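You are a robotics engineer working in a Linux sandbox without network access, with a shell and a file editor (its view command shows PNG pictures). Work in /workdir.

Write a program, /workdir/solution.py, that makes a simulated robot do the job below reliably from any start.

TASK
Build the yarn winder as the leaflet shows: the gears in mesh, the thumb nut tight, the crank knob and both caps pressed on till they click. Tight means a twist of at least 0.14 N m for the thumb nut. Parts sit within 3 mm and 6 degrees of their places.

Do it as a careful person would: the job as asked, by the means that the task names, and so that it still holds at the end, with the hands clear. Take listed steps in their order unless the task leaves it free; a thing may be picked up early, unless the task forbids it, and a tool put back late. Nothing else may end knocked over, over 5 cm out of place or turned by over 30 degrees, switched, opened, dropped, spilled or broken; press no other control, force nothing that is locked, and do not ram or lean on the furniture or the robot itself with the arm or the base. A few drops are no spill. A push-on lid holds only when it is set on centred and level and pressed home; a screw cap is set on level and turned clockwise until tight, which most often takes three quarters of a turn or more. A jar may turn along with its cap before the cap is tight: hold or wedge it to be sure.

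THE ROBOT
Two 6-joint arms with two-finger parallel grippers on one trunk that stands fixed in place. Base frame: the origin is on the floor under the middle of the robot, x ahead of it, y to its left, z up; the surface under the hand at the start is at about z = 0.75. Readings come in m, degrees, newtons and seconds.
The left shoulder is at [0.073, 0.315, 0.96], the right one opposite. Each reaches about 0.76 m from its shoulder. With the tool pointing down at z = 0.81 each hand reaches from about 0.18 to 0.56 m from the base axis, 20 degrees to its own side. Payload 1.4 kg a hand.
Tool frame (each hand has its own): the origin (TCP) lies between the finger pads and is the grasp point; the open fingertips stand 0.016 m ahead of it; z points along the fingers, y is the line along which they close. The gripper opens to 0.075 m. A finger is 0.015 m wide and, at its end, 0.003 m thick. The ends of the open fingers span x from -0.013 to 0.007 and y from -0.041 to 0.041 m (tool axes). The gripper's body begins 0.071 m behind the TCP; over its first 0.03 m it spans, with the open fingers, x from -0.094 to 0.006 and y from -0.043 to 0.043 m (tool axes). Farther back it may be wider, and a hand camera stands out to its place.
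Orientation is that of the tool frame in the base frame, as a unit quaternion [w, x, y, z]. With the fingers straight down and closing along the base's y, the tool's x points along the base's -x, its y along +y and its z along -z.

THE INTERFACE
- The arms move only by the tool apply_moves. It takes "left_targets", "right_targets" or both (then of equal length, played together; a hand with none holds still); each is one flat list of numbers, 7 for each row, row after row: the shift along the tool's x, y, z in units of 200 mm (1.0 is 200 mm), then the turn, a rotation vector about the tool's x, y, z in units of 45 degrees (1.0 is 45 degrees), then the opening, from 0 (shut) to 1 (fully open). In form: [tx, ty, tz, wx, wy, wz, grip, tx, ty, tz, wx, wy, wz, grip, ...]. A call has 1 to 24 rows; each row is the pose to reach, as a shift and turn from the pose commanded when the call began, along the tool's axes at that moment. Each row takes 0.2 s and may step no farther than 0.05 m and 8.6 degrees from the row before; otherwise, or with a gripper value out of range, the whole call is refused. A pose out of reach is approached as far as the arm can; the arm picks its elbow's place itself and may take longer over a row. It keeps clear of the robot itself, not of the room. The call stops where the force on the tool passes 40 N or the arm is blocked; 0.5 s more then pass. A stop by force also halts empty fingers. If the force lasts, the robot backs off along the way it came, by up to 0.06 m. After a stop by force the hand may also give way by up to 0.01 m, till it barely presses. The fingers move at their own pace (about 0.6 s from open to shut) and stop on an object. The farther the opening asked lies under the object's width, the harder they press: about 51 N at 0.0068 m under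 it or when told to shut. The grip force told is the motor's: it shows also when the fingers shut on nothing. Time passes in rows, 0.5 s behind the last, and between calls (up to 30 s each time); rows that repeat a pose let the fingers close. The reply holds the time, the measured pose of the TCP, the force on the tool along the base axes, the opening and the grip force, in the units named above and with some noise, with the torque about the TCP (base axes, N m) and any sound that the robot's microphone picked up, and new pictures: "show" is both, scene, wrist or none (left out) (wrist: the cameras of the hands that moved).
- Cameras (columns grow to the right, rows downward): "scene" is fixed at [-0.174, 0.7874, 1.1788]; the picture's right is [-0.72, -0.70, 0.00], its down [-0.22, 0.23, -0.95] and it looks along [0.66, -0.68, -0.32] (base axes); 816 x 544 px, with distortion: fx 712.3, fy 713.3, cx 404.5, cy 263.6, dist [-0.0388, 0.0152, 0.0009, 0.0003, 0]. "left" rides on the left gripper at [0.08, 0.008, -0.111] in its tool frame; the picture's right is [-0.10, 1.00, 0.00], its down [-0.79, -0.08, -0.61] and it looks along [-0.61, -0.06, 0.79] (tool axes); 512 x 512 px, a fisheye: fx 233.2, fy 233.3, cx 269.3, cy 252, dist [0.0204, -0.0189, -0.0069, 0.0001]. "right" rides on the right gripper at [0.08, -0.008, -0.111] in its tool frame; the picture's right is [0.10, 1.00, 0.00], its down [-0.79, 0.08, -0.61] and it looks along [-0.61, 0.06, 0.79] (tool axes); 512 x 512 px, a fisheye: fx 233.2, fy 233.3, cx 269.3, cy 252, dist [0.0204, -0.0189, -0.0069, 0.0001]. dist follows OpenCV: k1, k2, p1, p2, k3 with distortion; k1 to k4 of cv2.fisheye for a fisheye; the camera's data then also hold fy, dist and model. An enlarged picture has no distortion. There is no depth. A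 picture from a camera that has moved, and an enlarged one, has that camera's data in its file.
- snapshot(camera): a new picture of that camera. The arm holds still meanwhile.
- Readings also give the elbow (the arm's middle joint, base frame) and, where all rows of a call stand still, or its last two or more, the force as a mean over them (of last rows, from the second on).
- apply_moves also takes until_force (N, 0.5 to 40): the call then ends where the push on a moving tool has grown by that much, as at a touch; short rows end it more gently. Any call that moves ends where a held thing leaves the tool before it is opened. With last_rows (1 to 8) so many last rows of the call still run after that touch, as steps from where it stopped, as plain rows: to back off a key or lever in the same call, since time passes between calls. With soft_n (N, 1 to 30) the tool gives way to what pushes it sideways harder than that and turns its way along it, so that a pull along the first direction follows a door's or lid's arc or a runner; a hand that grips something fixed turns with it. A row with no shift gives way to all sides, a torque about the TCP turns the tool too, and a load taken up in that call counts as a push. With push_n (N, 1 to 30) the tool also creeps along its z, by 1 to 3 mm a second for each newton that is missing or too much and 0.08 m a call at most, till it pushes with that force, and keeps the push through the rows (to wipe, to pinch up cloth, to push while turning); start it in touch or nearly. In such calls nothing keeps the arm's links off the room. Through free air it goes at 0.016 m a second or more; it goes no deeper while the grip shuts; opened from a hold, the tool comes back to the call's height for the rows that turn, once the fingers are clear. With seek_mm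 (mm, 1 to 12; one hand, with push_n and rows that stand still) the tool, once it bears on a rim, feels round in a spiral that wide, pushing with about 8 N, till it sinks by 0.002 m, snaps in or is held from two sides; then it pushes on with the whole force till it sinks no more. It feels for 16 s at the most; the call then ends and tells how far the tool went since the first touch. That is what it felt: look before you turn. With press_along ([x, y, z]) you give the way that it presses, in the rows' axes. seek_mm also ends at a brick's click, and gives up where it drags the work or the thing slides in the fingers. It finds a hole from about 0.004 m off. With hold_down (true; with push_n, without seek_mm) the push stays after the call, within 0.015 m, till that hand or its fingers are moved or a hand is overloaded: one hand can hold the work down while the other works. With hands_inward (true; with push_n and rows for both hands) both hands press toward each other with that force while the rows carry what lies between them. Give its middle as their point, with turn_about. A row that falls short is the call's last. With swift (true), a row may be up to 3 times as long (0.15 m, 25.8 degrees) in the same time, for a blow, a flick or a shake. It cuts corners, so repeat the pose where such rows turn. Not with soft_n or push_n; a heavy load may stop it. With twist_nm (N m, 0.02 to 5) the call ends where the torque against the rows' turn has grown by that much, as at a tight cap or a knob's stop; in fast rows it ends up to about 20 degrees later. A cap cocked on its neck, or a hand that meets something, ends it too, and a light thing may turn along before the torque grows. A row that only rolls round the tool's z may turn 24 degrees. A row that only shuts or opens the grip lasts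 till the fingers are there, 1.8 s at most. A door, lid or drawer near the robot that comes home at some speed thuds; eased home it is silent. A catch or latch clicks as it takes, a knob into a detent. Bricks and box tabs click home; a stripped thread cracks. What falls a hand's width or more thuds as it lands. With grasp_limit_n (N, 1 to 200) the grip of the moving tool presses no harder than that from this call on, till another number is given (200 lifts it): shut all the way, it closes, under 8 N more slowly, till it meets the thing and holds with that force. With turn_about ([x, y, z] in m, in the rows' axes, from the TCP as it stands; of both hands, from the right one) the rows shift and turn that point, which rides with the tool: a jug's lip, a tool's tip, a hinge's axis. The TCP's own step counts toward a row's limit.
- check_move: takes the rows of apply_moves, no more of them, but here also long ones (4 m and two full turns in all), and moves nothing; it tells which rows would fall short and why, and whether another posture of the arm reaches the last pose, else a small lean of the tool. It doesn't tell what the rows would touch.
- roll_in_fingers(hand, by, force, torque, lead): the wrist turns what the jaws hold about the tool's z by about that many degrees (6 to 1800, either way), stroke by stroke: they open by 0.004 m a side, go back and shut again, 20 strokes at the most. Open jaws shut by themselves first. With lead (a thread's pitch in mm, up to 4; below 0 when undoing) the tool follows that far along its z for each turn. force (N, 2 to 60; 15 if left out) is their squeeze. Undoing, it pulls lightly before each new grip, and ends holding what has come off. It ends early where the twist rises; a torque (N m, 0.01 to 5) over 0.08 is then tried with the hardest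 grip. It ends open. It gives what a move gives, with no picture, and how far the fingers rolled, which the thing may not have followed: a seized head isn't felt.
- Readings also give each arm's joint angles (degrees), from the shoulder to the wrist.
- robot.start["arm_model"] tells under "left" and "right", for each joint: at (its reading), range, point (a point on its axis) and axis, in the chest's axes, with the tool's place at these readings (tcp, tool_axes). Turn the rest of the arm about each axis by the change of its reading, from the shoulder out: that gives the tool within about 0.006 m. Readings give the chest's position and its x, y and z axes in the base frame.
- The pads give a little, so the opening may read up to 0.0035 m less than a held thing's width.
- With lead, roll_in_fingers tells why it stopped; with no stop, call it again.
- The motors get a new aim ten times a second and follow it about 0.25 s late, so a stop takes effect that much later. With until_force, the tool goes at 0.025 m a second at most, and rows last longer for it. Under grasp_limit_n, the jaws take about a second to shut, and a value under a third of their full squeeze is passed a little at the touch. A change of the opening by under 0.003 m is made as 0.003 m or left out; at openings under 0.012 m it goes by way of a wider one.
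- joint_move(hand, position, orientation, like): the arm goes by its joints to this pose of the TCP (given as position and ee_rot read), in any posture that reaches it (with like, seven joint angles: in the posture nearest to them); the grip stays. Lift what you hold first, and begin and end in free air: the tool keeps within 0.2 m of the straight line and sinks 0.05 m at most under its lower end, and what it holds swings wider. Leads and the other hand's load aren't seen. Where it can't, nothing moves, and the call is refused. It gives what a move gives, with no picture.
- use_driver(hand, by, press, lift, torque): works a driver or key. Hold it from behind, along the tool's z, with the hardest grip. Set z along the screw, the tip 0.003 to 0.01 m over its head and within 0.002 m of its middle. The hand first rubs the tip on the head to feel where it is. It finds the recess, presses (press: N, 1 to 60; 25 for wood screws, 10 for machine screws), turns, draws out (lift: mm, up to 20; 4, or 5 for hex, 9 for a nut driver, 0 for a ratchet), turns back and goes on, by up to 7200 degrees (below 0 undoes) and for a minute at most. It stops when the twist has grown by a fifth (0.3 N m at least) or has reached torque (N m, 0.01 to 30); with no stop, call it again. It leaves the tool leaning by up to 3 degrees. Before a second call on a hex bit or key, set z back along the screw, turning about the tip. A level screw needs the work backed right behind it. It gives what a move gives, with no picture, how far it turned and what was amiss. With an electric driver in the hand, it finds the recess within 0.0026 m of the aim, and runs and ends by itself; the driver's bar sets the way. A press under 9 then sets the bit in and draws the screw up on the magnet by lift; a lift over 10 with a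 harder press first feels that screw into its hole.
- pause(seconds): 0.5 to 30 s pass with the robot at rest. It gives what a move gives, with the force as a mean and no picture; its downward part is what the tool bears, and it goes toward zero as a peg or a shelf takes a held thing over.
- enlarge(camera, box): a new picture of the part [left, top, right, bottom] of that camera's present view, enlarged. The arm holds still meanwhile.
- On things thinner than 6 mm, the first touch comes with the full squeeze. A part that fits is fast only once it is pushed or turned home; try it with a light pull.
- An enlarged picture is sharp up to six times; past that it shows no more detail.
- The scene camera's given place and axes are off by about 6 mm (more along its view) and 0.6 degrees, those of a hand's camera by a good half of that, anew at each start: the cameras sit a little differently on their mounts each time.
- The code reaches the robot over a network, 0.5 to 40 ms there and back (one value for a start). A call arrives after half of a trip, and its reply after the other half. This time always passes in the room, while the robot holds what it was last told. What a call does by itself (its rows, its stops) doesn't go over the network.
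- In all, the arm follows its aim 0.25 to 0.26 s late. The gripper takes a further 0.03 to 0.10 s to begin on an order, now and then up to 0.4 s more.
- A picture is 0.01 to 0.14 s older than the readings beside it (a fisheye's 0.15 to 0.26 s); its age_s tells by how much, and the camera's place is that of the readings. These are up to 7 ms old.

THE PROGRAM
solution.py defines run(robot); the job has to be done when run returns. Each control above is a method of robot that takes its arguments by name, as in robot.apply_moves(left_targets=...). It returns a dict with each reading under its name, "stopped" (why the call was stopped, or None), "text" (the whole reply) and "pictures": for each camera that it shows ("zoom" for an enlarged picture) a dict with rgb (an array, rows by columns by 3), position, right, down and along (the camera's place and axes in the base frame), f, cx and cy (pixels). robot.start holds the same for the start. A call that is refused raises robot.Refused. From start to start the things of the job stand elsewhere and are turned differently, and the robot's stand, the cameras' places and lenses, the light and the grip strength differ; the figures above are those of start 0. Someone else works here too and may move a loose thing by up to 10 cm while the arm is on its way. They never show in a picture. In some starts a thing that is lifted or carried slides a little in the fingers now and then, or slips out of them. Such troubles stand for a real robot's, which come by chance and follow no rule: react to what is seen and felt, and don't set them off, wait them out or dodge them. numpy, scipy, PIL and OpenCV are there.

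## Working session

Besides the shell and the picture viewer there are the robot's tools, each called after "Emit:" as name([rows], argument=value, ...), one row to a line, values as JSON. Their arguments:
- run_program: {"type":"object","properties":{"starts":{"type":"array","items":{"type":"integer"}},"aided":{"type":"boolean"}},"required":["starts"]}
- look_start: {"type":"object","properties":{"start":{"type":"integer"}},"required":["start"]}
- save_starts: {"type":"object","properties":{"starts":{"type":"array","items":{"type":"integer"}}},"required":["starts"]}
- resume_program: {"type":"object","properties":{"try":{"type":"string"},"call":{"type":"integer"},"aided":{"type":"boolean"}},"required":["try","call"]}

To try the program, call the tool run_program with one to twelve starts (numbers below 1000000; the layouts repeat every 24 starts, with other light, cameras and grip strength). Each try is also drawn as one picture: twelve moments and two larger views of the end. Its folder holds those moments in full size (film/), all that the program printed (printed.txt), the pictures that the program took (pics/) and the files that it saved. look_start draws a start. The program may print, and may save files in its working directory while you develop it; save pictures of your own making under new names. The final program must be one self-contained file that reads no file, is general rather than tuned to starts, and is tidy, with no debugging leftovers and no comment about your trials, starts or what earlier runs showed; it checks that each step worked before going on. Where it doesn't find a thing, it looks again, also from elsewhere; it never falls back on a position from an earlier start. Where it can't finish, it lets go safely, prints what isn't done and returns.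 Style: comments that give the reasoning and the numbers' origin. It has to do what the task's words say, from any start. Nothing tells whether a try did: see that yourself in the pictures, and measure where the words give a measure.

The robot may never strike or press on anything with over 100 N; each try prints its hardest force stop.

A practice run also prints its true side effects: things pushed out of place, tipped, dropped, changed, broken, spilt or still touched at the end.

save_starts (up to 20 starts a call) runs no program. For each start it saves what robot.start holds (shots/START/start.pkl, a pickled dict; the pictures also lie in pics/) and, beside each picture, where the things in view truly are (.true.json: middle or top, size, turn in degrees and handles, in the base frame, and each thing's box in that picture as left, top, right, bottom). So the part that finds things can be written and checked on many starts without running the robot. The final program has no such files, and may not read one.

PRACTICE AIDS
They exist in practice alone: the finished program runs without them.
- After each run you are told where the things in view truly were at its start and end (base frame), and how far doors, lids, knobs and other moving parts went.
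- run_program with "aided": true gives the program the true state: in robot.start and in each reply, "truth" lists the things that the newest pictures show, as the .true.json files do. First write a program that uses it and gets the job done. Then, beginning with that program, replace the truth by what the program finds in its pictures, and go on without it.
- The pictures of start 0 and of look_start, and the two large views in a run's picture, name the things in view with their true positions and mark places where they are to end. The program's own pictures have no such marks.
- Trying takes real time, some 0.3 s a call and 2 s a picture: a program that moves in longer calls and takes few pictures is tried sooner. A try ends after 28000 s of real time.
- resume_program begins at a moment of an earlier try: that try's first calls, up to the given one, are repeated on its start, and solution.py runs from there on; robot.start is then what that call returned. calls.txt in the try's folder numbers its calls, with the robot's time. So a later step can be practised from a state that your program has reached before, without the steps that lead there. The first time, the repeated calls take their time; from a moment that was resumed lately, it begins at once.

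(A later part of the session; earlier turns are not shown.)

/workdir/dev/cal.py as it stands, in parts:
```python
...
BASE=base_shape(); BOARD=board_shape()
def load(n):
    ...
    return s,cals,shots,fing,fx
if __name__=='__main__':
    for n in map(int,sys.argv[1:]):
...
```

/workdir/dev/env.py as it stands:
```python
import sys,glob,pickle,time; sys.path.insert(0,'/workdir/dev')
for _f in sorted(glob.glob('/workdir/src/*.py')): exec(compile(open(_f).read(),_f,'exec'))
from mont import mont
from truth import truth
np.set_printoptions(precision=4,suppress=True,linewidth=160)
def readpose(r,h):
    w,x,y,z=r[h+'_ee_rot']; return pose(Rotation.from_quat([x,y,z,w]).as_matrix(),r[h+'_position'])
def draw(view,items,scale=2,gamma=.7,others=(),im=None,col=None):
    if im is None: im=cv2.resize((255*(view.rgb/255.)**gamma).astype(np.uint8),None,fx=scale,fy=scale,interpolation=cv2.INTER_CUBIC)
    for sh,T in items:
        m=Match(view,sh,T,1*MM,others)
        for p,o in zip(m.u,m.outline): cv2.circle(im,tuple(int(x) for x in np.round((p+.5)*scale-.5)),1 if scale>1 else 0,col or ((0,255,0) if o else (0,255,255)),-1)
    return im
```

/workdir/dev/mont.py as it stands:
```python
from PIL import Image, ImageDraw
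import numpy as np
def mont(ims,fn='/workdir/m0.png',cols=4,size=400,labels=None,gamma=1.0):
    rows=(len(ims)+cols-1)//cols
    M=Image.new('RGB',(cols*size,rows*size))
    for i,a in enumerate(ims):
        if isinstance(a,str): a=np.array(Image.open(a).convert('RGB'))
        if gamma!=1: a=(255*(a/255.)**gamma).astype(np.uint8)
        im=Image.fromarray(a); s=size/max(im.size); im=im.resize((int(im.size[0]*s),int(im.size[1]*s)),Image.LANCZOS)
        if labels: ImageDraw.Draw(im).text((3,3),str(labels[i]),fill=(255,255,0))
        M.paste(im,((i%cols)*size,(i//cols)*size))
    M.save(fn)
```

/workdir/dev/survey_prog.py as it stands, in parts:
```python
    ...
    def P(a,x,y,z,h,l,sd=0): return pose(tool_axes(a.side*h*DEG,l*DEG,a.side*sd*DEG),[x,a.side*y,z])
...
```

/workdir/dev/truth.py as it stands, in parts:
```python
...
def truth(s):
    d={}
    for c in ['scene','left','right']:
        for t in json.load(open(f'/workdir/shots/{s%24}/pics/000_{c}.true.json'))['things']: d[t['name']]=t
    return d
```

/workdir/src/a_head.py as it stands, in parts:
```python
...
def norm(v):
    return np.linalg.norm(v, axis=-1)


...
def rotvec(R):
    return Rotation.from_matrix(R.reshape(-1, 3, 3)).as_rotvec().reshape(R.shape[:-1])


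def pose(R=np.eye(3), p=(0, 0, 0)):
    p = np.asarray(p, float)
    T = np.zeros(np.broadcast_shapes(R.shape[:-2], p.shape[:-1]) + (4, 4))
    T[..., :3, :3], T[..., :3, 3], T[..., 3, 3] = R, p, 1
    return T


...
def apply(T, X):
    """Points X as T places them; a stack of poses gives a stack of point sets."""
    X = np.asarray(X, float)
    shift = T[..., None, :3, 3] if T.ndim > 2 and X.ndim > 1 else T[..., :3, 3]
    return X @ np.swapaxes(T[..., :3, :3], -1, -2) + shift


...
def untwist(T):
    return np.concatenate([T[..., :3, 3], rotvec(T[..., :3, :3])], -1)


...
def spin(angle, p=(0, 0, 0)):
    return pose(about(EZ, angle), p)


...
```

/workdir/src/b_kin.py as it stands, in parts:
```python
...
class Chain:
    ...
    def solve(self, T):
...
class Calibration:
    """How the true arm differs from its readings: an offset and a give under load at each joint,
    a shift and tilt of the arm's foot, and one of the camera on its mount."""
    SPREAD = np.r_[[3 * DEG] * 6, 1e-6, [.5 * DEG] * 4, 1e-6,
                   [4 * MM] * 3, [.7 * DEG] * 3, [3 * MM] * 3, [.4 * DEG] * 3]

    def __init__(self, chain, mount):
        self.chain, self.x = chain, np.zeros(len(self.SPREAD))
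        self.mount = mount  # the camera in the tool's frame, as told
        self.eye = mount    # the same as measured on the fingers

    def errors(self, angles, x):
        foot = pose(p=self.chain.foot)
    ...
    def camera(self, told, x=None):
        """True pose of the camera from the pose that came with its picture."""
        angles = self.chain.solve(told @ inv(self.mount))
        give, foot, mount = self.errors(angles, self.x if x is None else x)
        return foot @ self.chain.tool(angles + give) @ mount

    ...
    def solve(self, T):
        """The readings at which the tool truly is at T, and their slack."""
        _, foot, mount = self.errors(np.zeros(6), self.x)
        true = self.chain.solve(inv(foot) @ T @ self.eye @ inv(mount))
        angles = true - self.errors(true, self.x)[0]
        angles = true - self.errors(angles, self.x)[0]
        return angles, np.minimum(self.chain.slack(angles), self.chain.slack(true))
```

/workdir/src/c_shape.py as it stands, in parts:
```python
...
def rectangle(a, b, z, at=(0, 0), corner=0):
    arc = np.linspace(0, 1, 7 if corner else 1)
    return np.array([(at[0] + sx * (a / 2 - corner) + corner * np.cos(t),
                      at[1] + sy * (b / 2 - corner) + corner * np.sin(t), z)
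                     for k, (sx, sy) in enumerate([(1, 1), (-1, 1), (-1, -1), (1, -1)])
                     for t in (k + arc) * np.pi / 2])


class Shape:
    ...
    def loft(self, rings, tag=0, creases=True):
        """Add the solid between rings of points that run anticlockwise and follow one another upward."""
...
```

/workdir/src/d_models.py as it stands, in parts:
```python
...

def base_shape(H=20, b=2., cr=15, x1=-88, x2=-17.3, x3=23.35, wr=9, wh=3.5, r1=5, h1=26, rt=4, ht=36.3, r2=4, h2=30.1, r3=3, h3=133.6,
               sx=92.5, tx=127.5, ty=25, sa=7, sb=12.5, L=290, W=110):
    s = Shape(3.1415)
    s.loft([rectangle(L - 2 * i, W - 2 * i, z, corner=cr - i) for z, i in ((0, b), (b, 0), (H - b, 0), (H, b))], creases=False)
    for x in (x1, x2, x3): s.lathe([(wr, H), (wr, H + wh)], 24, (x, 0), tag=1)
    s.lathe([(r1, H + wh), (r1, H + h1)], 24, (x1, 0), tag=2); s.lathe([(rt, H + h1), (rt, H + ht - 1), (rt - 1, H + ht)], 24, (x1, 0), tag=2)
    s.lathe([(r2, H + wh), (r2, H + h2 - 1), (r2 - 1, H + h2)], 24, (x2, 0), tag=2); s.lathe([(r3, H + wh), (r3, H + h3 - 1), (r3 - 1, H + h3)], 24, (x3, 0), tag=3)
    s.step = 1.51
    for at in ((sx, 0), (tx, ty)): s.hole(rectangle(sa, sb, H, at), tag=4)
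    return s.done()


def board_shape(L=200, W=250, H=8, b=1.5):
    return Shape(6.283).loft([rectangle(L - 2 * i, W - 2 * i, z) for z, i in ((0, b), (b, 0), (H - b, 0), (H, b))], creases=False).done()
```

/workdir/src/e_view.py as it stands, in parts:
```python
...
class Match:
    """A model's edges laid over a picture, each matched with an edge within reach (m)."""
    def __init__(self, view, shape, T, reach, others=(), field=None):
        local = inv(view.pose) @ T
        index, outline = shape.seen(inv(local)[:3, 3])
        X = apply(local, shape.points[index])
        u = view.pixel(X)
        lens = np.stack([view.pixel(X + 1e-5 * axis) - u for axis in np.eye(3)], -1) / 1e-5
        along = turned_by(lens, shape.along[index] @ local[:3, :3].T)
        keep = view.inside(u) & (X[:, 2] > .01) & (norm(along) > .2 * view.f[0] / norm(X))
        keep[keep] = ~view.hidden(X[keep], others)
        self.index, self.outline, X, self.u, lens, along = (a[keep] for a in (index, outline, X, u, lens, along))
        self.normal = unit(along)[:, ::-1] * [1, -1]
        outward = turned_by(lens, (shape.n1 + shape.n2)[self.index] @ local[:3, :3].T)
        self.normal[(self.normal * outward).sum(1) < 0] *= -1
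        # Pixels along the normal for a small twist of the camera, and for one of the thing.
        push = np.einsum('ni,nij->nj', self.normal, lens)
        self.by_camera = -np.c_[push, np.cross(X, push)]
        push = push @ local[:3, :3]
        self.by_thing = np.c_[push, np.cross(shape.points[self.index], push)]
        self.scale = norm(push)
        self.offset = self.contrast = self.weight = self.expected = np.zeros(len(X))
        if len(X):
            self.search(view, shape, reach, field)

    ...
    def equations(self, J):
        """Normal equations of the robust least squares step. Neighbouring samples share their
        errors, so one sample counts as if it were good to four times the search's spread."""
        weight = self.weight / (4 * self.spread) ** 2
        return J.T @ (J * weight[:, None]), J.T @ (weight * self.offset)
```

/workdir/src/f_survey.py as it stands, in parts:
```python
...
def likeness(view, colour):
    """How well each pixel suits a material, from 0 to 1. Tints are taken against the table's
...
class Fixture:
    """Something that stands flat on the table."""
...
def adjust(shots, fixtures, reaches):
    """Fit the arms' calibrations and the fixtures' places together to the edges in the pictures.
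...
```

```bash
cd /workdir && python3 - <<'E'
s=open('src/e_view.py').read()
s=s.replace("        self.scale = norm(push)\n","        self.scale, self.spread = norm(push), 1.\n")
open('src/e_view.py','w').write(s)
E
export OMP_NUM_THREADS=1 OPENBLAS_NUM_THREADS=1; (python3 dev/cal.py 17 3 0 1 2 4 5 > /tmp/a.txt 2>&1 &  python3 dev/cal.py 6 7 8 9 10 11 > /tmp/b.txt 2>&1; wait); cat /tmp/a.txt /tmp/b.txt
```

```text
17 l slab 0.41 0.4 q 0.81 [122. 285.] | 17 r slab 0.44 0.32 q 0.82 [106. 339.] | q 0.9 rest [0.09 0.14 0.05 0.05 0.04 0.04] 3 s
    [ 1.7 -3. ] 0.1    [ 1.9 -2. ] -0.3    [-2.1 -3.6] -0.8
       [-0.2  0.2 -0.8 -0.7 -0.2 -2.4] [0.03 0.13 0.29 0.1 ] [-0.   0.9  1.1] [ 0.46 -0.41 -0.01] [ 1.8 -0.6 -5.8] [0.1  0.31 0.1 ]
       [-0.3  0.3 -0.9 -0.2 -0.2  3. ] [0.03 0.11 0.3  0.18] [ 0.2 -0.9 -0.4] [-0.13 -0.06 -0.02] [ 0.8 -0.2 -4.5] [0.03 0.16 0.16]
3 l slab 0.45 0.3 q 0.86 [139. 291.] | 3 r slab 0.48 0.34 q 0.8 [103. 331.] | q 0.87 rest [0.09 0.09 0.09 0.03 0.04 0.03] 3 s
    [-6.8 -4.4] -0.5    [-3.2 -3.8] -0.7    [-10.1  -5.1] -0.7
       [-1.  -0.3 -0.2 -0.2  1.1  0.1] [ 0.05  0.14  0.2  -0.08] [-0.2 -0.7 -0.6] [ 0.44 -0.57 -0.05] [ 3.5 -0.7  1.8] [ 0.08  0.05 -0.13]
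       [-0.4  0.3 -0.7  1.8 -1.1  3.2] [0.04 0.16 0.33 0.1 ] [ 0.2  0.6 -0.7] [-0.5  -0.48 -0.02] [ 0.1  0.5 -2.2] [0.26 0.07 0.12]
0 l slab 0.38 0.28 q 0.86 [342. 117.] | 0 r slab 0.47 0.39 q 0.76 [230. 101.] | q 0.84 rest [0.08 0.07 0.02 0.03 0.03 0.03] 3 s
    [  8.8 -18.7] -2.7    [ 20.8 -17.6] -2.3    [ -1.3 -18.8] -2.3
       [-2.  -0.1 -0.2 -4.2 -1.2 -0.6] [ 0.05 -0.03  0.19 -0.04] [-0.8  0.5 -1. ] [ 0.28 -0.36 -0.11] [-0.8 -0.4  0.5] [-0.2   0.13  0.13]
       [-2.9 -0.3 -1.6  1.8  2.  -4. ] [0.07 0.34 0.32 0.14] [ 0.9 -0.4  1.3] [-0.73 -0.38 -0.16] [-2.6 -1.7 -7.4] [0.35 0.18 0.18]
1 l slab 0.48 0.34 q 0.72 [127. 292.] | 1 r slab 0.47 0.27 q 0.85 [117. 308.] | q 0.88 rest [0.1  0.16 0.06 0.06 0.04 0.04] 3 s
    [-12.2   9.5] 1.8    [-20.2   9.9] 1.2    [-5.8  9. ] 1.2
       [ 1.2  0.4 -1.6  5.  -0.1  1.4] [0.06 0.24 0.55 0.16] [ 0.6 -1.5 -2.1] [ 0.08 -0.24  0.06] [-0.1  0.5 -4.2] [-0.03 -0.5  -0.35]
       [ 1.7  0.  -0.9  0.8 -1.2 -1.5] [0.02 0.2  0.27 0.01] [-0.4  1.6  0.1] [-0.31 -0.06  0.09] [-0.1 -2.2 -3.6] [ 0.01 -0.   -0.03]
2 l slab 0.39 0.33 q 0.87 [105. 301.] | 2 r slab 0.4 0.27 q 0.75 [ 67. 180.] | q 0.78 rest [0.08 0.11 0.04 0.04 0.03 0.03] 3 s
    [-5.5  2.2] -0.1    [-5.2  2.9] -0.1    [-5.5  1.2] -0.1
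       [-0.3 -0.9 -0.8  0.2  0.5  1.9] [0.08 0.28 0.38 0.23] [-0.1  1.8 -1.4] [ 0.59 -0.18 -0.02] [ 0.1  2.1 -2.8] [ 0.11 -0.2  -0.12]
       [-0.2  0.6 -0.   1.   0.5  4.2] [-0.02  0.01  0.19  0.02] [ 0.1 -1.8 -0.8] [-0.44 -0.39 -0.01] [-0.3  1.8  0.1] [ 0.11 -0.01  0.1 ]
4 l slab 0.29 0.25 q 0.79 [193.  94.] | 4 r slab 0.42 0.39 q 0.93 [389. 154.] | q 0.91 rest [0.06 0.09 0.06 0.04 0.03 0.03] 3 s
    [  0.1 -14.1] -1.7    [  9.9 -16.1] -2.3    [ -9.7 -14.5] -1.7
       [-1.2  0.6 -0.3 -3.5 -0.8 -4.8] [ 0.03 -0.    0.33  0.02] [-0.6  0.1  2. ] [ 0.73 -0.86 -0.07] [-0.2  3.1 -1.4] [ 0.57 -0.1  -0.18]
       [-2.3  0.3 -0.6  0.4  0.9 -0.4] [ 0.02  0.22  0.23 -0.01] [ 0.6 -0.1 -1.2] [-0.13 -0.57 -0.12] [-3.8  0.6  0.5] [ 0.   -0.21  0.01]
5 l slab 0.44 0.36 q 0.85 [126. 343.] | 5 r slab 0.43 0.29 q 0.78 [ 82. 224.] | q 0.81 rest [0.1  0.08 0.09 0.03 0.03 0.02] 3 s
    [-4.8  9.8] 2.0    [-12.8  10.9] 1.6    [6.2 9.6] 1.8
       [ 1.6  0.  -0.   1.7 -0.1 -1.6] [0.01 0.07 0.19 0.1 ] [ 0.6 -0.  -2.7] [ 0.2  -0.26  0.09] [ 0.8  0.5 -0.7] [-0.09  0.19  0.07]
       [ 1.6 -0.2 -0.6 -3.1  0.5 -2.6] [0.05 0.19 0.1  0.02] [-0.5  0.1  0.3] [-0.58 -0.6   0.09] [ 0.5 -2.4 -3.4] [-0.01  0.22  0.09]
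6 l slab 0.5 0.3 q 0.71 [285. 110.] | 6 r slab 0.45 0.29 q 0.88 [241. 120.] | q 0.84 rest [0.09 0.14 0.07 0.05 0.04 0.04] 3 s
    [-12.1   6.9] 0.5    [-17.8   6. ] 0.9    [-8.2  4.6] 1.3
       [ 0.5  0.5 -1.4  3.6  0.8  0.2] [0.01 0.22 0.37 0.09] [ 0.3  1.2 -0.8] [-0.01 -0.06  0.03] [ 2.6  0.1 -1.1] [-0.13 -0.07 -0.17]
       [ 0.9  1.  -1.6  1.   0.2  1.3] [0.03 0.22 0.25 0.08] [-0.2 -1.1  0.8] [-0.45 -0.69  0.05] [-2.1 -0.1 -2.6] [ 0.04 -0.16  0.01]
7 l slab 0.42 0.35 q 0.91 [359. 144.] | 7 r slab 0.48 0.37 q 0.83 [233.  95.] | q 0.85 rest [0.08 0.08 0.05 0.03 0.03 0.03] 3 s
    [3.4 2.7] 0.1    [0.1 3.4] 0.1    [5.8 2.4] 0.4
       [ 0.9  0.2 -0.4 -1.1 -1.6  2.4] [0.04 0.12 0.21 0.05] [ 0.3 -1.3 -0.6] [ 0.26 -0.62  0.05] [ 1.7  0.1 -0.8] [ 0.23 -0.08 -0.09]
       [ 0.8  0.1 -0.8 -1.4 -1.6  0.7] [0.06 0.2  0.19 0.23] [-0.3  1.2 -0.3] [-0.18 -0.52  0.04] [ 0.7 -1.8 -7.1] [0.3  0.12 0.09]
8 l slab 0.39 0.29 q 0.97 [357. 108.] | 8 r slab 0.43 0.3 q 0.82 [235.  92.] | q 0.86 rest [0.11 0.09 0.06 0.03 0.03 0.03] 3 s
    [ 0.7 -6.8] -0.6    [ 6.1 -6. ] -1.2    [-5.2 -6.2] -1.3
       [-0.8 -0.5 -1.3 -1.2 -0.7 -1.8] [0.04 0.21 0.21 0.16] [-0.3  0.1 -0.1] [ 0.46 -0.06 -0.04] [-0.6  0.9 -3.7] [-0.   -0.22 -0.18]
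       [-1.3  0.1 -0.6  1.1  0.6  3.2] [0.02 0.22 0.21 0.18] [ 0.4 -0.1  2.1] [-0.7  -0.31 -0.07] [-0.1 -0.3 -6.1] [-0.03 -0.01  0.08]
9 l slab 0.43 0.39 q 0.88 [143. 361.] | 9 r slab 0.46 0.37 q 0.81 [ 93. 240.] | q 0.86 rest [0.1  0.1  0.09 0.03 0.04 0.03] 3 s
    [-2.3 -6.8] -1.3    [ 3.1 -6.3] -1.2    [-8.  -7.1] -0.8
       [-0.8 -0.1 -0.9 -0.7 -0.7  0.7] [ 0.03  0.19  0.28 -0.07] [-0.2  1.2 -0.9] [ 0.39 -0.15 -0.05] [ 4.6 -0.6  2.1] [-0.03  0.28  0.01]
       [-0.9  0.7 -0.2  1.3  0.4  0.7] [0.02 0.14 0.28 0.08] [ 0.3 -1.2  1.6] [-0.78 -0.81 -0.05] [-1.1  1.4 -3.2] [0.11 0.04 0.1 ]
10 l slab 0.41 0.37 q 0.78 [ 97. 308.] | 10 r slab 0.44 0.28 q 0.78 [130. 360.] | q 0.83 rest [0.09 0.1  0.06 0.04 0.04 0.03] 3 s
    [  1.8 -11.1] -1.8    [  9.6 -11. ] -1.6    [ -5.6 -12. ] -1.8
       [-1.5  0.2 -0.8 -2.5  1.   1.5] [0.03 0.11 0.29 0.13] [-0.4 -2.5  1.3] [ 0.57 -0.54 -0.08] [ 1.7  0.8 -2.8] [0.12 0.07 0.01]
       [-1.1  0.5 -1.3  1.2 -1.2 -2.3] [-0.    0.2   0.29  0.3 ] [ 0.5  2.5 -0.7] [-0.28 -0.12 -0.06] [ 1.1 -1.4 -6.7] [ 0.19  0.01 -0.09]
11 l slab 0.35 0.26 q 0.86 [ 85. 239.] | 11 r slab 0.46 0.34 q 0.78 [ 70. 186.] | q 0.81 rest [0.06 0.1  0.07 0.04 0.02 0.03] 3 s
    [-16.    8.9] 2.2    [-24.3  10.3] 1.4    [-6.4 10.1] 2.3
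       [ 1.6 -0.6 -0.3  3.8  0.6  0.6] [ 0.1   0.22  0.42 -0.01] [ 0.5  0.8 -3. ] [ 0.02 -0.27  0.09] [ 2.6  0.1 -0.1] [-0.32 -0.13 -0.21]
       [ 1.2  0.3 -1.4  0.2  1.7 -1.3] [0.02 0.24 0.28 0.13] [-0.5 -0.8 -1.2] [-0.49 -0.52  0.07] [-1.9 -0.3 -2.8] [0.21 0.09 0.14]
```

```bash
cd /workdir && cat > dev/t.py <<'E'
exec(open('/workdir/dev/cal.py').read().split("if __name__")[0])
for n in map(int,sys.argv[1:]):
    s,cals,shots,fing=load(n); d=truth(n); X,P,F=pickle.load(open(f'dev/cal{n}.pkl','rb'))
    A=np.array([f[:2,3] for f in F]); B=np.array([d[k]['centre'][:2] for k in('yarn winder base','gear board','cone board')])
    a=(A-A.mean(0))@[1,1j]; b=(B-B.mean(0))@[1,1j]; y=np.angle((b*a.conj()).sum()); G=pose(p=np.r_[B.mean(0),0])@spin(y)@pose(p=-np.r_[A.mean(0),0])
    print(n,'fit res',((apply(G,np.c_[A,[0]*3])[:,:2]-B)*1e3).round(1).ravel())
    for h in cals:
        c=cals[h]
        for (cc,v),T in zip(shots[h],P[h]):
            R=v[0].told@inv(c.mount); Tt=G@T@inv(c.mount); a=c.chain.solve(R)
            print(h[0],(a/DEG).round(0),'dp world',((Tt-R)[:3,3]*1e3).round(1),'rot tool',(rotvec(R[:3,:3].T@Tt[:3,:3])/DEG).round(2),'da',((c.chain.solve(Tt)-a)/DEG).round(2))
E
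python3 dev/t.py 1 0
```

```text
1 fit res [ 0.6 -0.  -0.3  0.8 -0.3 -0.8]
l [ 19.  24. -16.  72.  -1.   3.] dp world [-0.8 -9.5  0.8] rot tool [1.08 5.25 1.5 ] da [-1.13  4.88 -7.17  7.58 -0.6   0.47]
l [ 0. 20. -5. 51. -0.  0.] dp world [-3.3 -2.9 -5.4] rot tool [0.84 5.45 1.53] da [-0.29  4.58 -6.2   7.08 -0.64  1.31]
l [-20.  20.  -4.  78.  19. -11.] dp world [2.3 2.  6.7] rot tool [-0.21  4.44  3.1 ] da [ 0.5   4.67 -6.81  6.64 -0.51  2.09]
l [-27.  13.   2.  68.  -7.  43.] dp world [1.4 8.8 1.5] rot tool [4.16 3.85 0.96] da [ 1.4   4.74 -6.12  7.24 -0.38  3.05]
l [-32.  40. -37.  72.   0.  -1.] dp world [ 0.   9.6 -3.3] rot tool [0.46 5.47 1.54] da [  1.04   6.89 -11.45  10.03  -0.68   2.58]
l [-31.  25. -14.  70.  11. -49.] dp world [-0.4  6.  -1.3] rot tool [-3.29  3.48  2.62] da [ 0.76  4.6  -6.51  6.63 -0.5   2.46]
l [-13.   8.  15.  32. -16.  -3.] dp world [-1.9  3.5 -8.8] rot tool [0.42 5.32 0.1 ] da [ 0.56  4.12 -4.73  6.29 -0.9   2.16]
l [-36.  19.  -6.  72.  -0.  -1.] dp world [2.6 9.9 3.3] rot tool [0.49 5.13 1.53] da [ 1.49  4.24 -5.91  6.81 -0.53  3.07]
r [-18.  25. -16.  72.   1.  -3.] dp world [-3.2  1.8  1.1] rot tool [ 1.43  1.02 -2.07] da [ 0.97  0.08 -0.33  1.17 -1.65 -1.11]
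r [ 0. 19. -5. 51.  0. -0.] dp world [-3.3 -0.3 -1.9] rot tool [ 1.37  1.14 -2.08] da [ 0.78  0.32 -0.22  1.04 -1.7  -1.35]
r [ 20.  19.  -3.  78. -19.  11.] dp world [-0.  -1.7  3.7] rot tool [ 1.68  0.38 -2.16] da [ 0.68  0.61 -1.05  1.41 -1.54 -1.2 ]
r [ 26.  13.   1.  68.   7. -43.] dp world [ 2.3 -5.2  0.2] rot tool [ 0.29  1.9  -1.95] da [-0.01  0.83 -0.97  1.31 -1.53 -2.08]
r [ 31.  40. -38.  73.  -0.   1.] dp world [-0.6 -3.9 -1.9] rot tool [ 1.49  1.16 -2.  ] da [ 0.35  0.75 -0.89  1.32 -1.57 -1.64]
r [ 31.  25. -14.  70. -11.  50.] dp world [-2.6 -0.5 -1.6] rot tool [ 1.79 -0.34 -2.36] da [ 0.9   0.96 -1.05  1.43 -1.57 -1.21]
r [14.  9. 16. 32. 16.  4.] dp world [-2.2 -2.1 -5.3] rot tool [ 1.31  1.27 -1.74] da [ 0.58  0.47 -0.09  0.88 -1.57 -1.6 ]
r [37. 19. -5. 71. -0.  2.] dp world [ 0.7 -4.8  0.3] rot tool [ 1.55  1.08 -2.  ] da [ 0.27  0.56 -0.69  1.24 -1.56 -1.71]
0 fit res [-0.3 -0.7  0.1  0.7  0.1 -0.1]
l [ 18.  24. -16.  72.  -1.   3.] dp world [1.1 5.3 1.6] rot tool [ 0.55 -4.89 -0.58] da [ 1.13 -4.32  5.81 -6.31 -1.09  0.42]
l [ 0. 20. -5. 51. -0.  0.] dp world [ 0.2 -1.2  6.3] rot tool [ 0.74 -4.74 -0.48] da [ 0.21 -4.31  5.53 -5.95 -0.85 -0.37]
l [-20.  19.  -4.  78.  19. -11.] dp world [-1.8 -7.4 -4.6] rot tool [ 1.44 -4.25 -2.16] da [-0.92 -4.02  5.28 -5.65 -0.58 -1.61]
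l [-26.  13.   1.  69.  -7.  43.] dp world [-3.3 -9.3  0.3] rot tool [-2.59 -3.98 -0.08] da [-1.24 -4.14  5.02 -5.76 -0.53 -1.89]
l [-32.  40. -39.  74.   0.  -2.] dp world [ -3.9 -10.3   0.7] rot tool [ 0.66 -4.44 -0.58] da [-1.14 -5.42  9.29 -8.33 -0.14 -1.65]
l [-31.  25. -14.  69.  11. -49.] dp world [ -2.8 -10.4   1.1] rot tool [ 3.54 -2.4  -1.37] da [-1.3  -3.71  5.37 -5.76 -0.14 -1.82]
l [-14.   8.  16.  32. -16.  -3.] dp world [-3.4 -5.   9.5] rot tool [ 1.   -4.39  0.78] da [-0.57 -4.09  4.46 -5.12 -0.36 -0.96]
l [-36.  19.  -6.  72.  -0.  -1.] dp world [ -4.9 -12.1  -1.7] rot tool [ 0.67 -4.56 -0.57] da [-1.71 -3.68  4.99 -5.9  -0.27 -2.29]
r [-19.  24. -16.  71.   1.  -3.] dp world [-8.8  1.8  7. ] rot tool [-1.64  1.7  -3.16] da [-0.44 -0.14 -1.37  3.35  1.55 -3.64]
r [ 0. 19. -5. 51.  0.  0.] dp world [-9.  -3.2  1.8] rot tool [-1.31  2.18 -3.39] da [-0.62  0.02 -0.91  3.12  1.48 -4.  ]
r [ 20.  19.  -4.  78. -19.  11.] dp world [-5.7 -3.   8.6] rot tool [-1.24  2.35 -3.58] da [-0.53  0.63 -2.4   3.84  1.55 -3.43]
r [ 27.  13.   1.  68.   7. -43.] dp world [ 2.6 -7.7  3.7] rot tool [-2.22  0.93 -2.95] da [-1.51  1.57 -2.81  3.67  1.06 -4.74]
r [ 31.  40. -39.  74.   0.   2.] dp world [ -2.6 -10.4   0.4] rot tool [-1.2   2.62 -3.3 ] da [-1.05  1.4  -2.65  3.89  1.42 -4.35]
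r [ 30.  25. -15.  70. -11.  49.] dp world [-9.  -3.8  2.1] rot tool [ 0.69  2.69 -3.65] da [-0.23  0.58 -1.35  3.1   1.54 -3.45]
r [14.  8. 16. 32. 16.  3.] dp world [-6.6 -7.2 -2.6] rot tool [-1.08  2.29 -3.12] da [-0.96  0.25 -0.55  2.92  1.63 -4.64]
r [36. 18. -5. 72.  0.  1.] dp world [-1.8 -8.7  4.6] rot tool [-1.38  2.38 -3.15] da [-1.18  0.84 -1.9   3.48  1.42 -4.37]
```

```bash
cd /workdir && python3 - <<'E'
s=open('src/b_kin.py').read()
s=s.replace("[4 * MM] * 3, [.7 * DEG] * 3, [3 * MM] * 3","[20 * MM] * 3, [.7 * DEG] * 3, [3 * MM] * 3")
open('src/b_kin.py','w').write(s)
E
export OMP_NUM_THREADS=1 OPENBLAS_NUM_THREADS=1; (python3 dev/cal.py 17 3 0 1 2 4 5 > /tmp/a.txt 2>&1 &  python3 dev/cal.py 6 7 8 9 10 11 > /tmp/b.txt 2>&1; wait); cat /tmp/a.txt /tmp/b.txt | sed 's/.*| q/q/'
```

```text
q 0.9 rest [0.09 0.14 0.05 0.06 0.04 0.04] 3 s
    [ 3.7 -1.7] 0.3    [ 3.  -0.7] -0.1    [ 0.8 -2.4] -0.6
       [-0.1  0.3 -0.7 -0.9 -0.2 -2.3] [0.03 0.14 0.28 0.12] [0.7 0.9 2.8] [ 0.45 -0.4  -0.  ] [ 1.8 -0.9 -5.7] [0.09 0.31 0.09]
       [-0.1  0.3 -0.9 -0.  -0.2  3. ] [0.02 0.09 0.33 0.17] [ 3.2 -1.1 -1.4] [-0.13 -0.04 -0.01] [ 0.9  0.1 -4.6] [0.03 0.15 0.15]
q 0.88 rest [0.09 0.09 0.09 0.03 0.04 0.03] 3 s
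    [-6.1 -2.1] -0.1    [-4.3 -1.6] -0.4    [-7.5 -2.7] -0.3
       [-0.6 -0.3 -0.2 -0.1  1.1  0.1] [ 0.06  0.13  0.21 -0.09] [-1.7 -1.4 -1.5] [ 0.45 -0.59 -0.03] [ 3.5 -0.6  1.7] [ 0.08  0.05 -0.13]
       [-0.1  0.2 -0.9  2.  -1.1  3.2] [0.03 0.16 0.33 0.09] [ 2.8  0.2 -2.6] [-0.5  -0.51 -0.01] [ 0.1  0.7 -2.2] [0.27 0.07 0.12]
q 0.84 rest [0.1  0.05 0.05 0.02 0.04 0.03] 3 s
    [ 6.6 -7.3] -1.2    [10.8 -6. ] -0.8    [ 3.4 -7.1] -0.8
       [-0.6 -0.  -0.4 -4.  -1.2 -0.6] [ 0.04 -0.04  0.2  -0.05] [-8.7  1.6 -2.4] [ 0.27 -0.38 -0.03] [-0.8 -0.2  0.4] [-0.2   0.13  0.13]
       [-1.4 -0.4 -1.7  1.7  1.8 -4. ] [0.09 0.4  0.47 0.11] [ 9.9 -0.6  2.2] [-0.58 -0.36 -0.08] [-1.3 -1.1 -6.5] [0.29 0.25 0.18]
q 0.88 rest [0.1  0.16 0.06 0.06 0.04 0.04] 3 s
    [-10.2   4.2] 0.9    [-13.6   4.8] 0.3    [-8.4  3.6] 0.4
       [ 0.4  0.3 -1.8  5.5 -0.1  1.4] [0.05 0.2  0.58 0.14] [ 7.2 -1.  -5.5] [ 0.07 -0.26  0.02] [-0.   1.2 -4.6] [-0.02 -0.5  -0.36]
       [ 0.9 -0.  -0.9  0.8 -1.2 -1.5] [0.02 0.21 0.26 0.02] [-3.1  2.5  0.4] [-0.32 -0.05  0.05] [-0.1 -2.3 -3.6] [ 0.02  0.   -0.02]
q 0.79 rest [0.08 0.11 0.05 0.04 0.03 0.03] 3 s
    [-5.2  3.3] 0.0    [-5.4  4. ] 0.1    [-4.4  2.4] 0.1
       [-0.2 -0.8 -1.1  0.7  0.5  1.9] [0.05 0.23 0.38 0.2 ] [-0.3  2.  -4.7] [ 0.51 -0.21 -0.01] [ 0.3  2.3 -3.2] [ 0.11 -0.19 -0.12]
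       [-0.   0.7 -0.4  1.2  0.5  4.3] [-0.02  0.04  0.21  0.03] [ 1.5 -1.9 -2.6] [-0.39 -0.43 -0.  ] [-0.1  2.1  0.1] [ 0.13 -0.03  0.08]
q 0.91 rest [0.07 0.09 0.05 0.03 0.03 0.03] 3 s
    [ 3.9 -6.2] -0.6    [ 8.1 -6.9] -1.2    [-1.  -6.7] -0.6
       [-0.2  0.7 -0.  -3.9 -0.8 -4.8] [0.03 0.01 0.31 0.04] [-5.5  0.1  5.2] [ 0.75 -0.82 -0.01] [ 0.1  2.5 -1.1] [ 0.56 -0.12 -0.2 ]
       [-1.2  0.2 -0.8  0.8  0.9 -0.4] [ 0.02  0.22  0.21 -0.03] [ 7.1 -0.  -3.3] [-0.13 -0.55 -0.07] [-3.7  0.9  0.3] [ 0.02 -0.22  0.  ]
q 0.82 rest [0.09 0.08 0.08 0.03 0.03 0.02] 3 s
    [-2.1  4. ] 1.1    [-5.8  4.5] 0.6    [3.4 3.4] 0.9
       [ 0.6  0.  -0.8  2.6 -0.1 -1.7] [-0.02  0.08  0.18  0.06] [ 6.3  0.5 -7.9] [ 0.15 -0.17  0.03] [ 0.6  1.2 -1. ] [-0.06  0.21  0.1 ]
       [ 0.7 -0.2 -0.5 -3.2  0.5 -2.6] [0.05 0.19 0.1  0.03] [-5.   0.2  0.6] [-0.6  -0.59  0.04] [ 0.6 -2.4 -3.4] [-0.02  0.22  0.09]
q 0.84 rest [0.09 0.13 0.06 0.05 0.04 0.04] 3 s
    [-9.5  4.6] 0.1    [-13.4   4.5] 0.5    [-7.7  3. ] 0.9
       [ 0.1  0.6 -1.5  3.5  0.8  0.2] [0.01 0.24 0.35 0.08] [ 4.   2.  -0.3] [-0.01 -0.01  0.01] [ 2.5  0.2 -1.3] [-0.14 -0.07 -0.17]
       [ 0.6  1.1 -1.5  0.8  0.2  1.3] [0.02 0.22 0.25 0.1 ] [-0.7 -0.7  2.1] [-0.44 -0.69  0.03] [-2.1 -0.4 -2.4] [ 0.02 -0.16  0.01]
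q 0.85 rest [0.08 0.08 0.05 0.03 0.03 0.03] 3 s
    [ 4.9 -1.8] -0.5    [ 4.3 -1.5] -0.5    [ 4.4 -2.5] -0.2
       [ 0.4  0.2 -0.5 -1.  -1.6  2.4] [0.04 0.12 0.21 0.03] [ 4.  -2.1 -1.1] [ 0.27 -0.63  0.02] [ 1.7  0.2 -0.8] [ 0.23 -0.09 -0.1 ]
       [ 0.2  0.  -0.9 -1.3 -1.6  0.6] [0.06 0.21 0.18 0.23] [-2.5  1.  -1. ] [-0.21 -0.54  0.01] [ 0.6 -1.8 -7. ] [0.3  0.13 0.09]
q 0.85 rest [0.11 0.08 0.07 0.03 0.03 0.03] 3 s
    [ 0.3 -2.3] 0.0    [ 2.4 -1.5] -0.6    [-1.7 -1.7] -0.6
       [-0.2 -0.5 -1.3 -1.3 -0.7 -1.8] [0.04 0.21 0.21 0.17] [-2.8  0.4  0.1] [ 0.45 -0.05 -0.01] [-0.6  0.9 -3.7] [ 0.01 -0.22 -0.19]
       [-0.7  0.3 -0.4  0.7  0.5  3.2] [0.02 0.26 0.17 0.18] [4.8 0.1 6. ] [-0.76 -0.27 -0.04] [-0.2 -1.2 -6. ] [-0.1   0.02  0.11]
q 0.86 rest [0.1  0.09 0.09 0.03 0.04 0.03] 3 s
    [-1.9 -3.3] -0.8    [ 0.6 -2.9] -0.6    [-5.2 -3.8] -0.3
       [-0.3 -0.1 -1.1 -0.5 -0.7  0.7] [ 0.02  0.19  0.29 -0.06] [-1.9  1.  -2.5] [ 0.38 -0.18 -0.02] [ 4.5 -0.5  2.1] [-0.02  0.29  0.02]
       [-0.4  0.8 -0.1  0.9  0.4  0.7] [0.02 0.16 0.27 0.1 ] [ 4.1 -1.6  4.2] [-0.75 -0.81 -0.02] [-1.1  0.9 -2.9] [0.1  0.04 0.11]
q 0.84 rest [0.09 0.11 0.06 0.04 0.04 0.03] 3 s
    [ 3.7 -4.6] -1.0    [ 7.5 -4.8] -0.8    [ 0.  -5.4] -1.1
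       [-0.7  0.2 -0.6 -2.8  1.1  1.5] [0.04 0.12 0.29 0.13] [-3.3 -2.4  3.2] [ 0.59 -0.48 -0.04] [ 1.8  0.4 -2.7] [ 0.11  0.06 -0.01]
       [-0.3  0.3 -1.6  1.5 -1.2 -2.3] [-0.01  0.2   0.32  0.27] [ 6.   3.  -3.3] [-0.3  -0.12 -0.02] [ 0.9 -1.  -6.9] [ 0.18  0.01 -0.08]
q 0.83 rest [0.07 0.09 0.06 0.03 0.02 0.03] 3 s
    [-13.5   5.3] 1.3    [-18.   6.] 0.6    [-8.8  5.7] 1.4
       [ 0.8 -0.4 -1.   4.9  0.6  0.6] [ 0.04  0.19  0.4  -0.07] [ 5.8  0.6 -9.3] [ 0.01 -0.18  0.04] [ 2.6  0.5 -0.8] [-0.39 -0.09 -0.19]
       [ 0.4  0.2 -1.5  0.4  1.6 -1.3] [0.02 0.25 0.25 0.12] [-4.6 -0.6 -2.4] [-0.49 -0.53  0.02] [-1.9 -0.  -2.8] [0.22 0.1  0.14]
```

```bash
cd /workdir && cat > dev/fitshape.py <<'E'
exec(open('/workdir/dev/cal.py').read().split("if __name__")[0])
import inspect
def defaults(f): return {k:float(p.default) for k,p in inspect.signature(f).parameters.items()}
def restore(n):
    s,cals,shots,fing=load(n); X,P,F=pickle.load(open(f'dev/cal{n}.pkl','rb'))
    for h in cals:
        cals[h].x=X[h]
        for (c,v),T in zip(shots[h],P[h]): v[0].pose=T
    return s,cals,shots,fing,[Fixture(sh,T,'wood') for sh,T in zip((BASE,BOARD,BOARD),F)]
if __name__=='__main__':
  D=[restore(n) for n in (17,3,0,1,2,4,5,6,7,8,9,10)]
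  mk=[base_shape,board_shape]; G=[defaults(f) for f in mk]
  free=[(0,k) for k in('b','cr','L','W','H','x1','x2','x3','h3','sx','tx','ty')]+[(1,k) for k in('L','W','H','b')]
  free=[f for f in free if f[1] not in sys.argv[1:]]
  for it in range(5):
    S=[f(**g) for f,g in zip(mk,G)]; dP=[(mk[o](**{**G[o],k:G[o][k]+1e-5}).points-S[o].points)/1e-5 for o,k in free]
    HS=np.eye(len(free))*.3; bS=np.zeros(len(free)); tilt=[];qs=[]
    for s,cals,shots,fing,fx in D:
        for f,o in zip(fx,(0,1,1)): f.shape=S[o]
        sh=shots['left']+shots['right']; qs.append(adjust(sh,fx,np.array([1.5,1.5])*MM)); arms=list(cals.values()); n=24; ff=48; fs=57; N=fs+6*len(sh)
        spread=np.r_[np.tile(Calibration.SPREAD,2),np.tile([.05,.05,.3],3),np.tile([.4*MM]*3+[.1*DEG]*3,len(sh))]
        H=np.zeros((N+len(free),)*2); H[:N,:N]=np.diag(spread**-2); b=np.zeros(len(H)); b[:N]=-np.r_[arms[0].x,arms[1].x,np.zeros(9),adjust.rest.ravel()]/spread**2
        for k,(cal,(v,)) in enumerate(sh):
            P=cal.camera(v.told,cal.x+np.r_[np.zeros((1,n)),np.eye(n)*1e-5]); A=untwist(inv(P[0])@P[1:]).T/1e-5
            for f,(x,o) in enumerate(zip(fx,(0,1,1))):
                m=Match(v,x.shape,x.pose,1.5*MM,[(y.shape,y.pose) for y in fx[:f]],likeness(v,'wood'))
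                Js=np.stack([(m.by_thing[:,:3]*d[m.index]).sum(1) if oo==o else 0*m.offset for (oo,_),d in zip(free,dP)],1)
                c=np.r_[n*arms.index(cal)+np.arange(n),ff+3*f+np.arange(3),fs+6*k+np.arange(6),N+np.arange(len(free))]
                dH,db=m.equations(np.c_[m.by_camera@A,m.by_thing[:,[0,1,5]],m.by_camera,Js]); H[np.ix_(c,c)]+=dH; b[c]+=db
        K=np.linalg.solve(H[:N,:N],H[:N,N:]); HS+=H[N:,N:]-H[N:,:N]@K; bS+=b[N:]-K.T@b[:N]
        tilt.append([np.r_[c.x[1:4]/DEG,c.x[7:11]/DEG,c.x[15:17]/DEG,c.x[18:21]*1e3] for c in arms])
    d=np.linalg.solve(HS,bS)
    for (o,k),x in zip(free,d): G[o][k]+=x
    print({f'{o}{k}':round(float(G[o][k]),2) for o,k in free},np.mean(qs).round(3)); print(np.mean(tilt,0).round(2),flush=True)
E
python3 dev/fitshape.py
```

```text
{'0b': 1.17, '0cr': 15.49, '0L': 289.84, '0W': 109.79, '0H': 19.14, '0x1': -88.05, '0x2': -17.31, '0x3': 23.32, '0h3': 133.42, '0sx': 92.31, '0tx': 127.32, '0ty': 25.06, '1L': 199.77, '1W': 249.63, '1H': 6.24, '1b': 0.48} 0.851
[[-0.   -0.82 -0.17  0.03  0.14  0.29  0.05  0.34 -0.33  1.25  0.53 -1.59]
 [ 0.2  -0.87  0.48  0.03  0.2   0.24  0.09 -0.43 -0.4  -0.53 -0.56 -3.67]]
{'0b': 0.65, '0cr': 15.78, '0L': 289.88, '0W': 109.71, '0H': 18.61, '0x1': -88.13, '0x2': -17.32, '0x3': 23.32, '0h3': 133.26, '0sx': 92.24, '0tx': 127.27, '0ty': 25.12, '1L': 199.7, '1W': 249.45, '1H': 4.96, '1b': -0.38} 0.869
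[[-0.06 -0.73 -0.24  0.04  0.14  0.31  0.07  0.27 -0.37  1.21  0.56 -1.39]
 [ 0.14 -0.84  0.5   0.03  0.2   0.24  0.11 -0.35 -0.45 -0.54 -0.54 -3.64]]
{'0b': 0.27, '0cr': 15.94, '0L': 289.84, '0W': 109.63, '0H': 18.17, '0x1': -88.17, '0x2': -17.33, '0x3': 23.31, '0h3': 133.18, '0sx': 92.2, '0tx': 127.22, '0ty': 25.16, '1L': 199.86, '1W': 249.82, '1H': 4.51, '1b': -0.15} 0.918
[[-0.14 -0.77 -0.38  0.05  0.18  0.28  0.08  0.3  -0.38  1.45  0.34 -1.03]
 [ 0.16 -0.86  0.36  0.03  0.22  0.24  0.11 -0.33 -0.46 -0.83 -1.04 -3.27]]
{'0b': 0.07, '0cr': 16.01, '0L': 289.81, '0W': 109.56, '0H': 17.96, '0x1': -88.19, '0x2': -17.33, '0x3': 23.33, '0h3': 133.11, '0sx': 92.18, '0tx': 127.21, '0ty': 25.18, '1L': 199.84, '1W': 249.31, '1H': 4.19, '1b': -0.09} 0.616
[[-0.19 -0.81 -0.44  0.05  0.2   0.26  0.08  0.31 -0.41  1.52  0.4  -0.92]
 [ 0.07 -0.88  0.34  0.03  0.24  0.23  0.11 -0.37 -0.44 -0.88 -1.09 -3.07]]
{'0b': -0.03, '0cr': 16.05, '0L': 289.79, '0W': 109.53, '0H': 17.85, '0x1': -88.2, '0x2': -17.32, '0x3': 23.33, '0h3': 133.07, '0sx': 92.18, '0tx': 127.2, '0ty': 25.19, '1L': 199.9, '1W': 248.84, '1H': 3.95, '1b': -0.05} 0.616
[[-0.19 -0.81 -0.45  0.06  0.2   0.26  0.08  0.3  -0.44  1.49  0.38 -0.9 ]
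 [ 0.04 -0.86  0.34  0.03  0.24  0.23  0.11 -0.36 -0.46 -0.87 -1.17 -3.03]]
```

```bash
cd /workdir && python3 - <<'E'
s=open('src/d_models.py').read()
s=s.replace("def base_shape(H=20, b=2., cr=15,","def base_shape(H=20, b=2., cr=16,").replace("""    s.loft([rectangle(L - 2 * i, W - 2 * i, z, corner=cr - i) for z, i in ((0, b), (b, 0), (H - b, 0), (H, b))], creases=False)
""","    s.box(L, W, b, H, corner=cr, creases=False)\n").replace("H=8, b=1.5","H=8, b=4").replace("loft([rectangle(L - 2 * i, W - 2 * i, z) for z, i in ((0, b), (b, 0), (H - b, 0), (H, b))], creases=False)","box(L, W, b, H, creases=False)")
open('src/d_models.py','w').write(s)
E
export OMP_NUM_THREADS=1 OPENBLAS_NUM_THREADS=1; (python3 dev/cal.py 17 3 0 1 2 4 5 > /tmp/a.txt 2>&1 &  python3 dev/cal.py 6 7 8 9 10 11 > /tmp/b.txt 2>&1; wait); cat /tmp/a.txt /tmp/b.txt | sed 's/.*| q/q/' | head -24;  python3 dev/fitshape.py H | tail -3
```

```text
q 0.88 rest [0.08 0.14 0.07 0.06 0.04 0.04] 3 s
    [ 5.3 -1.9] 0.3    [ 4.5 -0.3] -0.1    [ 2.6 -3. ] -0.7
       [-0.1  0.6 -0.5 -1.  -0.1 -2.4] [0.02 0.09 0.32 0.1 ] [0.9 1.8 3.1] [ 0.39 -0.63 -0.01] [ 1.8 -0.8 -6. ] [0.02 0.32 0.1 ]
       [-0.  -0.  -0.7 -0.5 -0.2  3.1] [0.04 0.17 0.14 0.14] [ 3.4 -1.9  0. ] [-0.17 -0.37 -0.  ] [ 0.7 -1.  -4.8] [-0.06  0.17  0.18]
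q 0.87 rest [0.1  0.1  0.11 0.04 0.05 0.04] 3 s
    [-4.5 -1.8] -0.0    [-3.5 -0.7] -0.4    [-7.  -3.1] -0.3
       [-0.5 -0.1 -0.3 -0.2  1.1  0.1] [ 0.05  0.12  0.28 -0.15] [-0.7 -0.4  1.2] [ 0.47 -0.53 -0.03] [ 3.1 -1.2  1.5] [ 0.    0.09 -0.08]
       [-0.   0.4 -0.9  1.9 -1.1  3.2] [0.01 0.18 0.28 0.12] [ 2.7 -1.  -2.7] [-0.24 -0.76 -0.  ] [ 0.1  0.2 -2.4] [0.23 0.05 0.11]
q 0.83 rest [0.09 0.06 0.03 0.02 0.03 0.03] 4 s
    [ 7.  -7.3] -1.2    [11.3 -5.8] -0.8    [ 3.5 -8.8] -0.7
       [-0.6 -0.  -0.4 -4.1 -1.2 -0.6] [ 0.04 -0.01  0.21 -0.  ] [-8.7  2.2 -1.1] [ 0.22 -0.47 -0.03] [-1.3  0.2  0.7] [-0.13  0.15  0.16]
       [-1.5 -0.6 -1.   1.9  2.  -4. ] [0.07 0.22 0.5  0.16] [ 9.7 -1.8 -2. ] [-0.42 -0.38 -0.08] [-1.8 -1.6 -7.7] [0.23 0.23 0.18]
q 0.86 rest [0.1  0.15 0.06 0.06 0.04 0.05] 4 s
    [-9.3  4.6] 1.0    [-13.3   6. ] 0.5    [-7.6  3.4] 0.4
       [ 0.3 -0.1 -1.4  4.8 -0.   1.3] [0.08 0.27 0.39 0.15] [ 7.   0.2 -1.9] [-0.01 -0.31  0.02] [ 0.5  0.7 -4.4] [-0.08 -0.5  -0.38]
       [ 1.   0.1 -0.9  0.6 -1.3 -1.5] [0.02 0.24 0.16 0.02] [-2.8  1.8  1.4] [-0.29 -0.25  0.05] [-0.2 -2.5 -3.7] [-0.02 -0.02 -0.03]
q 0.82 rest [0.07 0.13 0.07 0.05 0.02 0.03] 3 s
    [-4.5  3.8] -0.1    [-4.5  4.7] 0.0    [-4.8  1.3] -0.0
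       [-0.3 -0.3 -1.   0.8  0.7  1.9] [0.03 0.15 0.46 0.15] [-0.9  3.2 -4.1] [ 0.2  -0.39 -0.01] [ 1.   2.1 -3.1] [ 0.13 -0.29 -0.23]
       [-0.1  0.1 -0.7  1.4  0.6  4.3] [-0.01  0.09  0.26  0.04] [ 2.2 -2.8 -2. ] [-0.35 -0.16 -0.01] [-0.3  1.6  0.3] [ 0.15 -0.06  0.06]
q 0.91 rest [0.07 0.08 0.07 0.03 0.03 0.03] 3 s
    [ 4.6 -6.4] -0.5    [ 8.  -5.8] -1.1    [-0.3 -7.2] -0.5
       [-0.2  0.3 -0.  -3.7 -0.7 -4.9] [ 0.03 -0.    0.34  0.07] [-5.2  1.5  2.9] [ 0.66 -0.74 -0.01] [-0.1  3.1 -1.3] [ 0.58 -0.09 -0.17]
       [-1.1  0.7 -0.8  0.7  0.9 -0.4] [-0.01  0.18  0.26  0.02] [ 7.  -1.2 -0.7] [-0.03 -0.67 -0.06] [-3.8  0.9  0.3] [ 0.04 -0.23  0.  ]
{'0b': 2.4, '0cr': 16.29, '0L': 290.02, '0W': 109.75, '0x1': -88.16, '0x2': -17.34, '0x3': 23.33, '0h3': 133.08, '0sx': 92.21, '0tx': 127.24, '0ty': 25.23, '1L': 198.72, '1W': 248.4, '1b': 1.86} 0.869
[[-0.09 -0.65 -0.22  0.04  0.13  0.34  0.06  0.15 -0.48  1.04  0.57 -1.36]
 [-0.15 -0.81  0.65  0.04  0.2   0.24  0.11 -0.23 -0.52 -0.46 -0.56 -3.54]]
```

```bash
cd /workdir && cat > dev/v1.py <<'E'
import sys; sys.path.insert(0,'dev')
from mont import *; import pickle
s,log=pickle.load(open('runs/005_start3/log.pkl','rb'))
Z=[(f'{i} {n}',z['rgb']) for i,l in enumerate(log) for n,z in l['zooms'].items()]
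print([n for n,z in Z])
mont([z for n,z in Z],cols=8,size=230,gamma=.75,labels=[n for n,z in Z])
E
python3 dev/v1.py
```

```text
['1 crank knob', '1 axle cap', '1 thumb nut', '3 crank knob', '3 axle cap', '3 thumb nut', '5 large gear', '7 large gear', '9 medium gear', '9 small gear', '11 medium gear', '11 small gear', '13 base', '14 base', '14 ax1', '14 ax2', '14 top', '15 base', '15 ax1', '15 ax2', '15 top', '16 base', '17 base', '18 base', '19 base', '20 base', '21 base', '22 base', '23 base', '24 base', '27 yarn plate', '29 yarn plate', '31 cone cap', '31 tall yarn guide', '31 short yarn guide', '31 winding cone', '33 cone cap', '33 tall yarn guide', '33 short yarn guide', '33 winding cone', '35 winding cone', '35 tall yarn guide', '37 base', '37 slots', '38 base', '39 base', '40 base', '41 base', '42 base']
```

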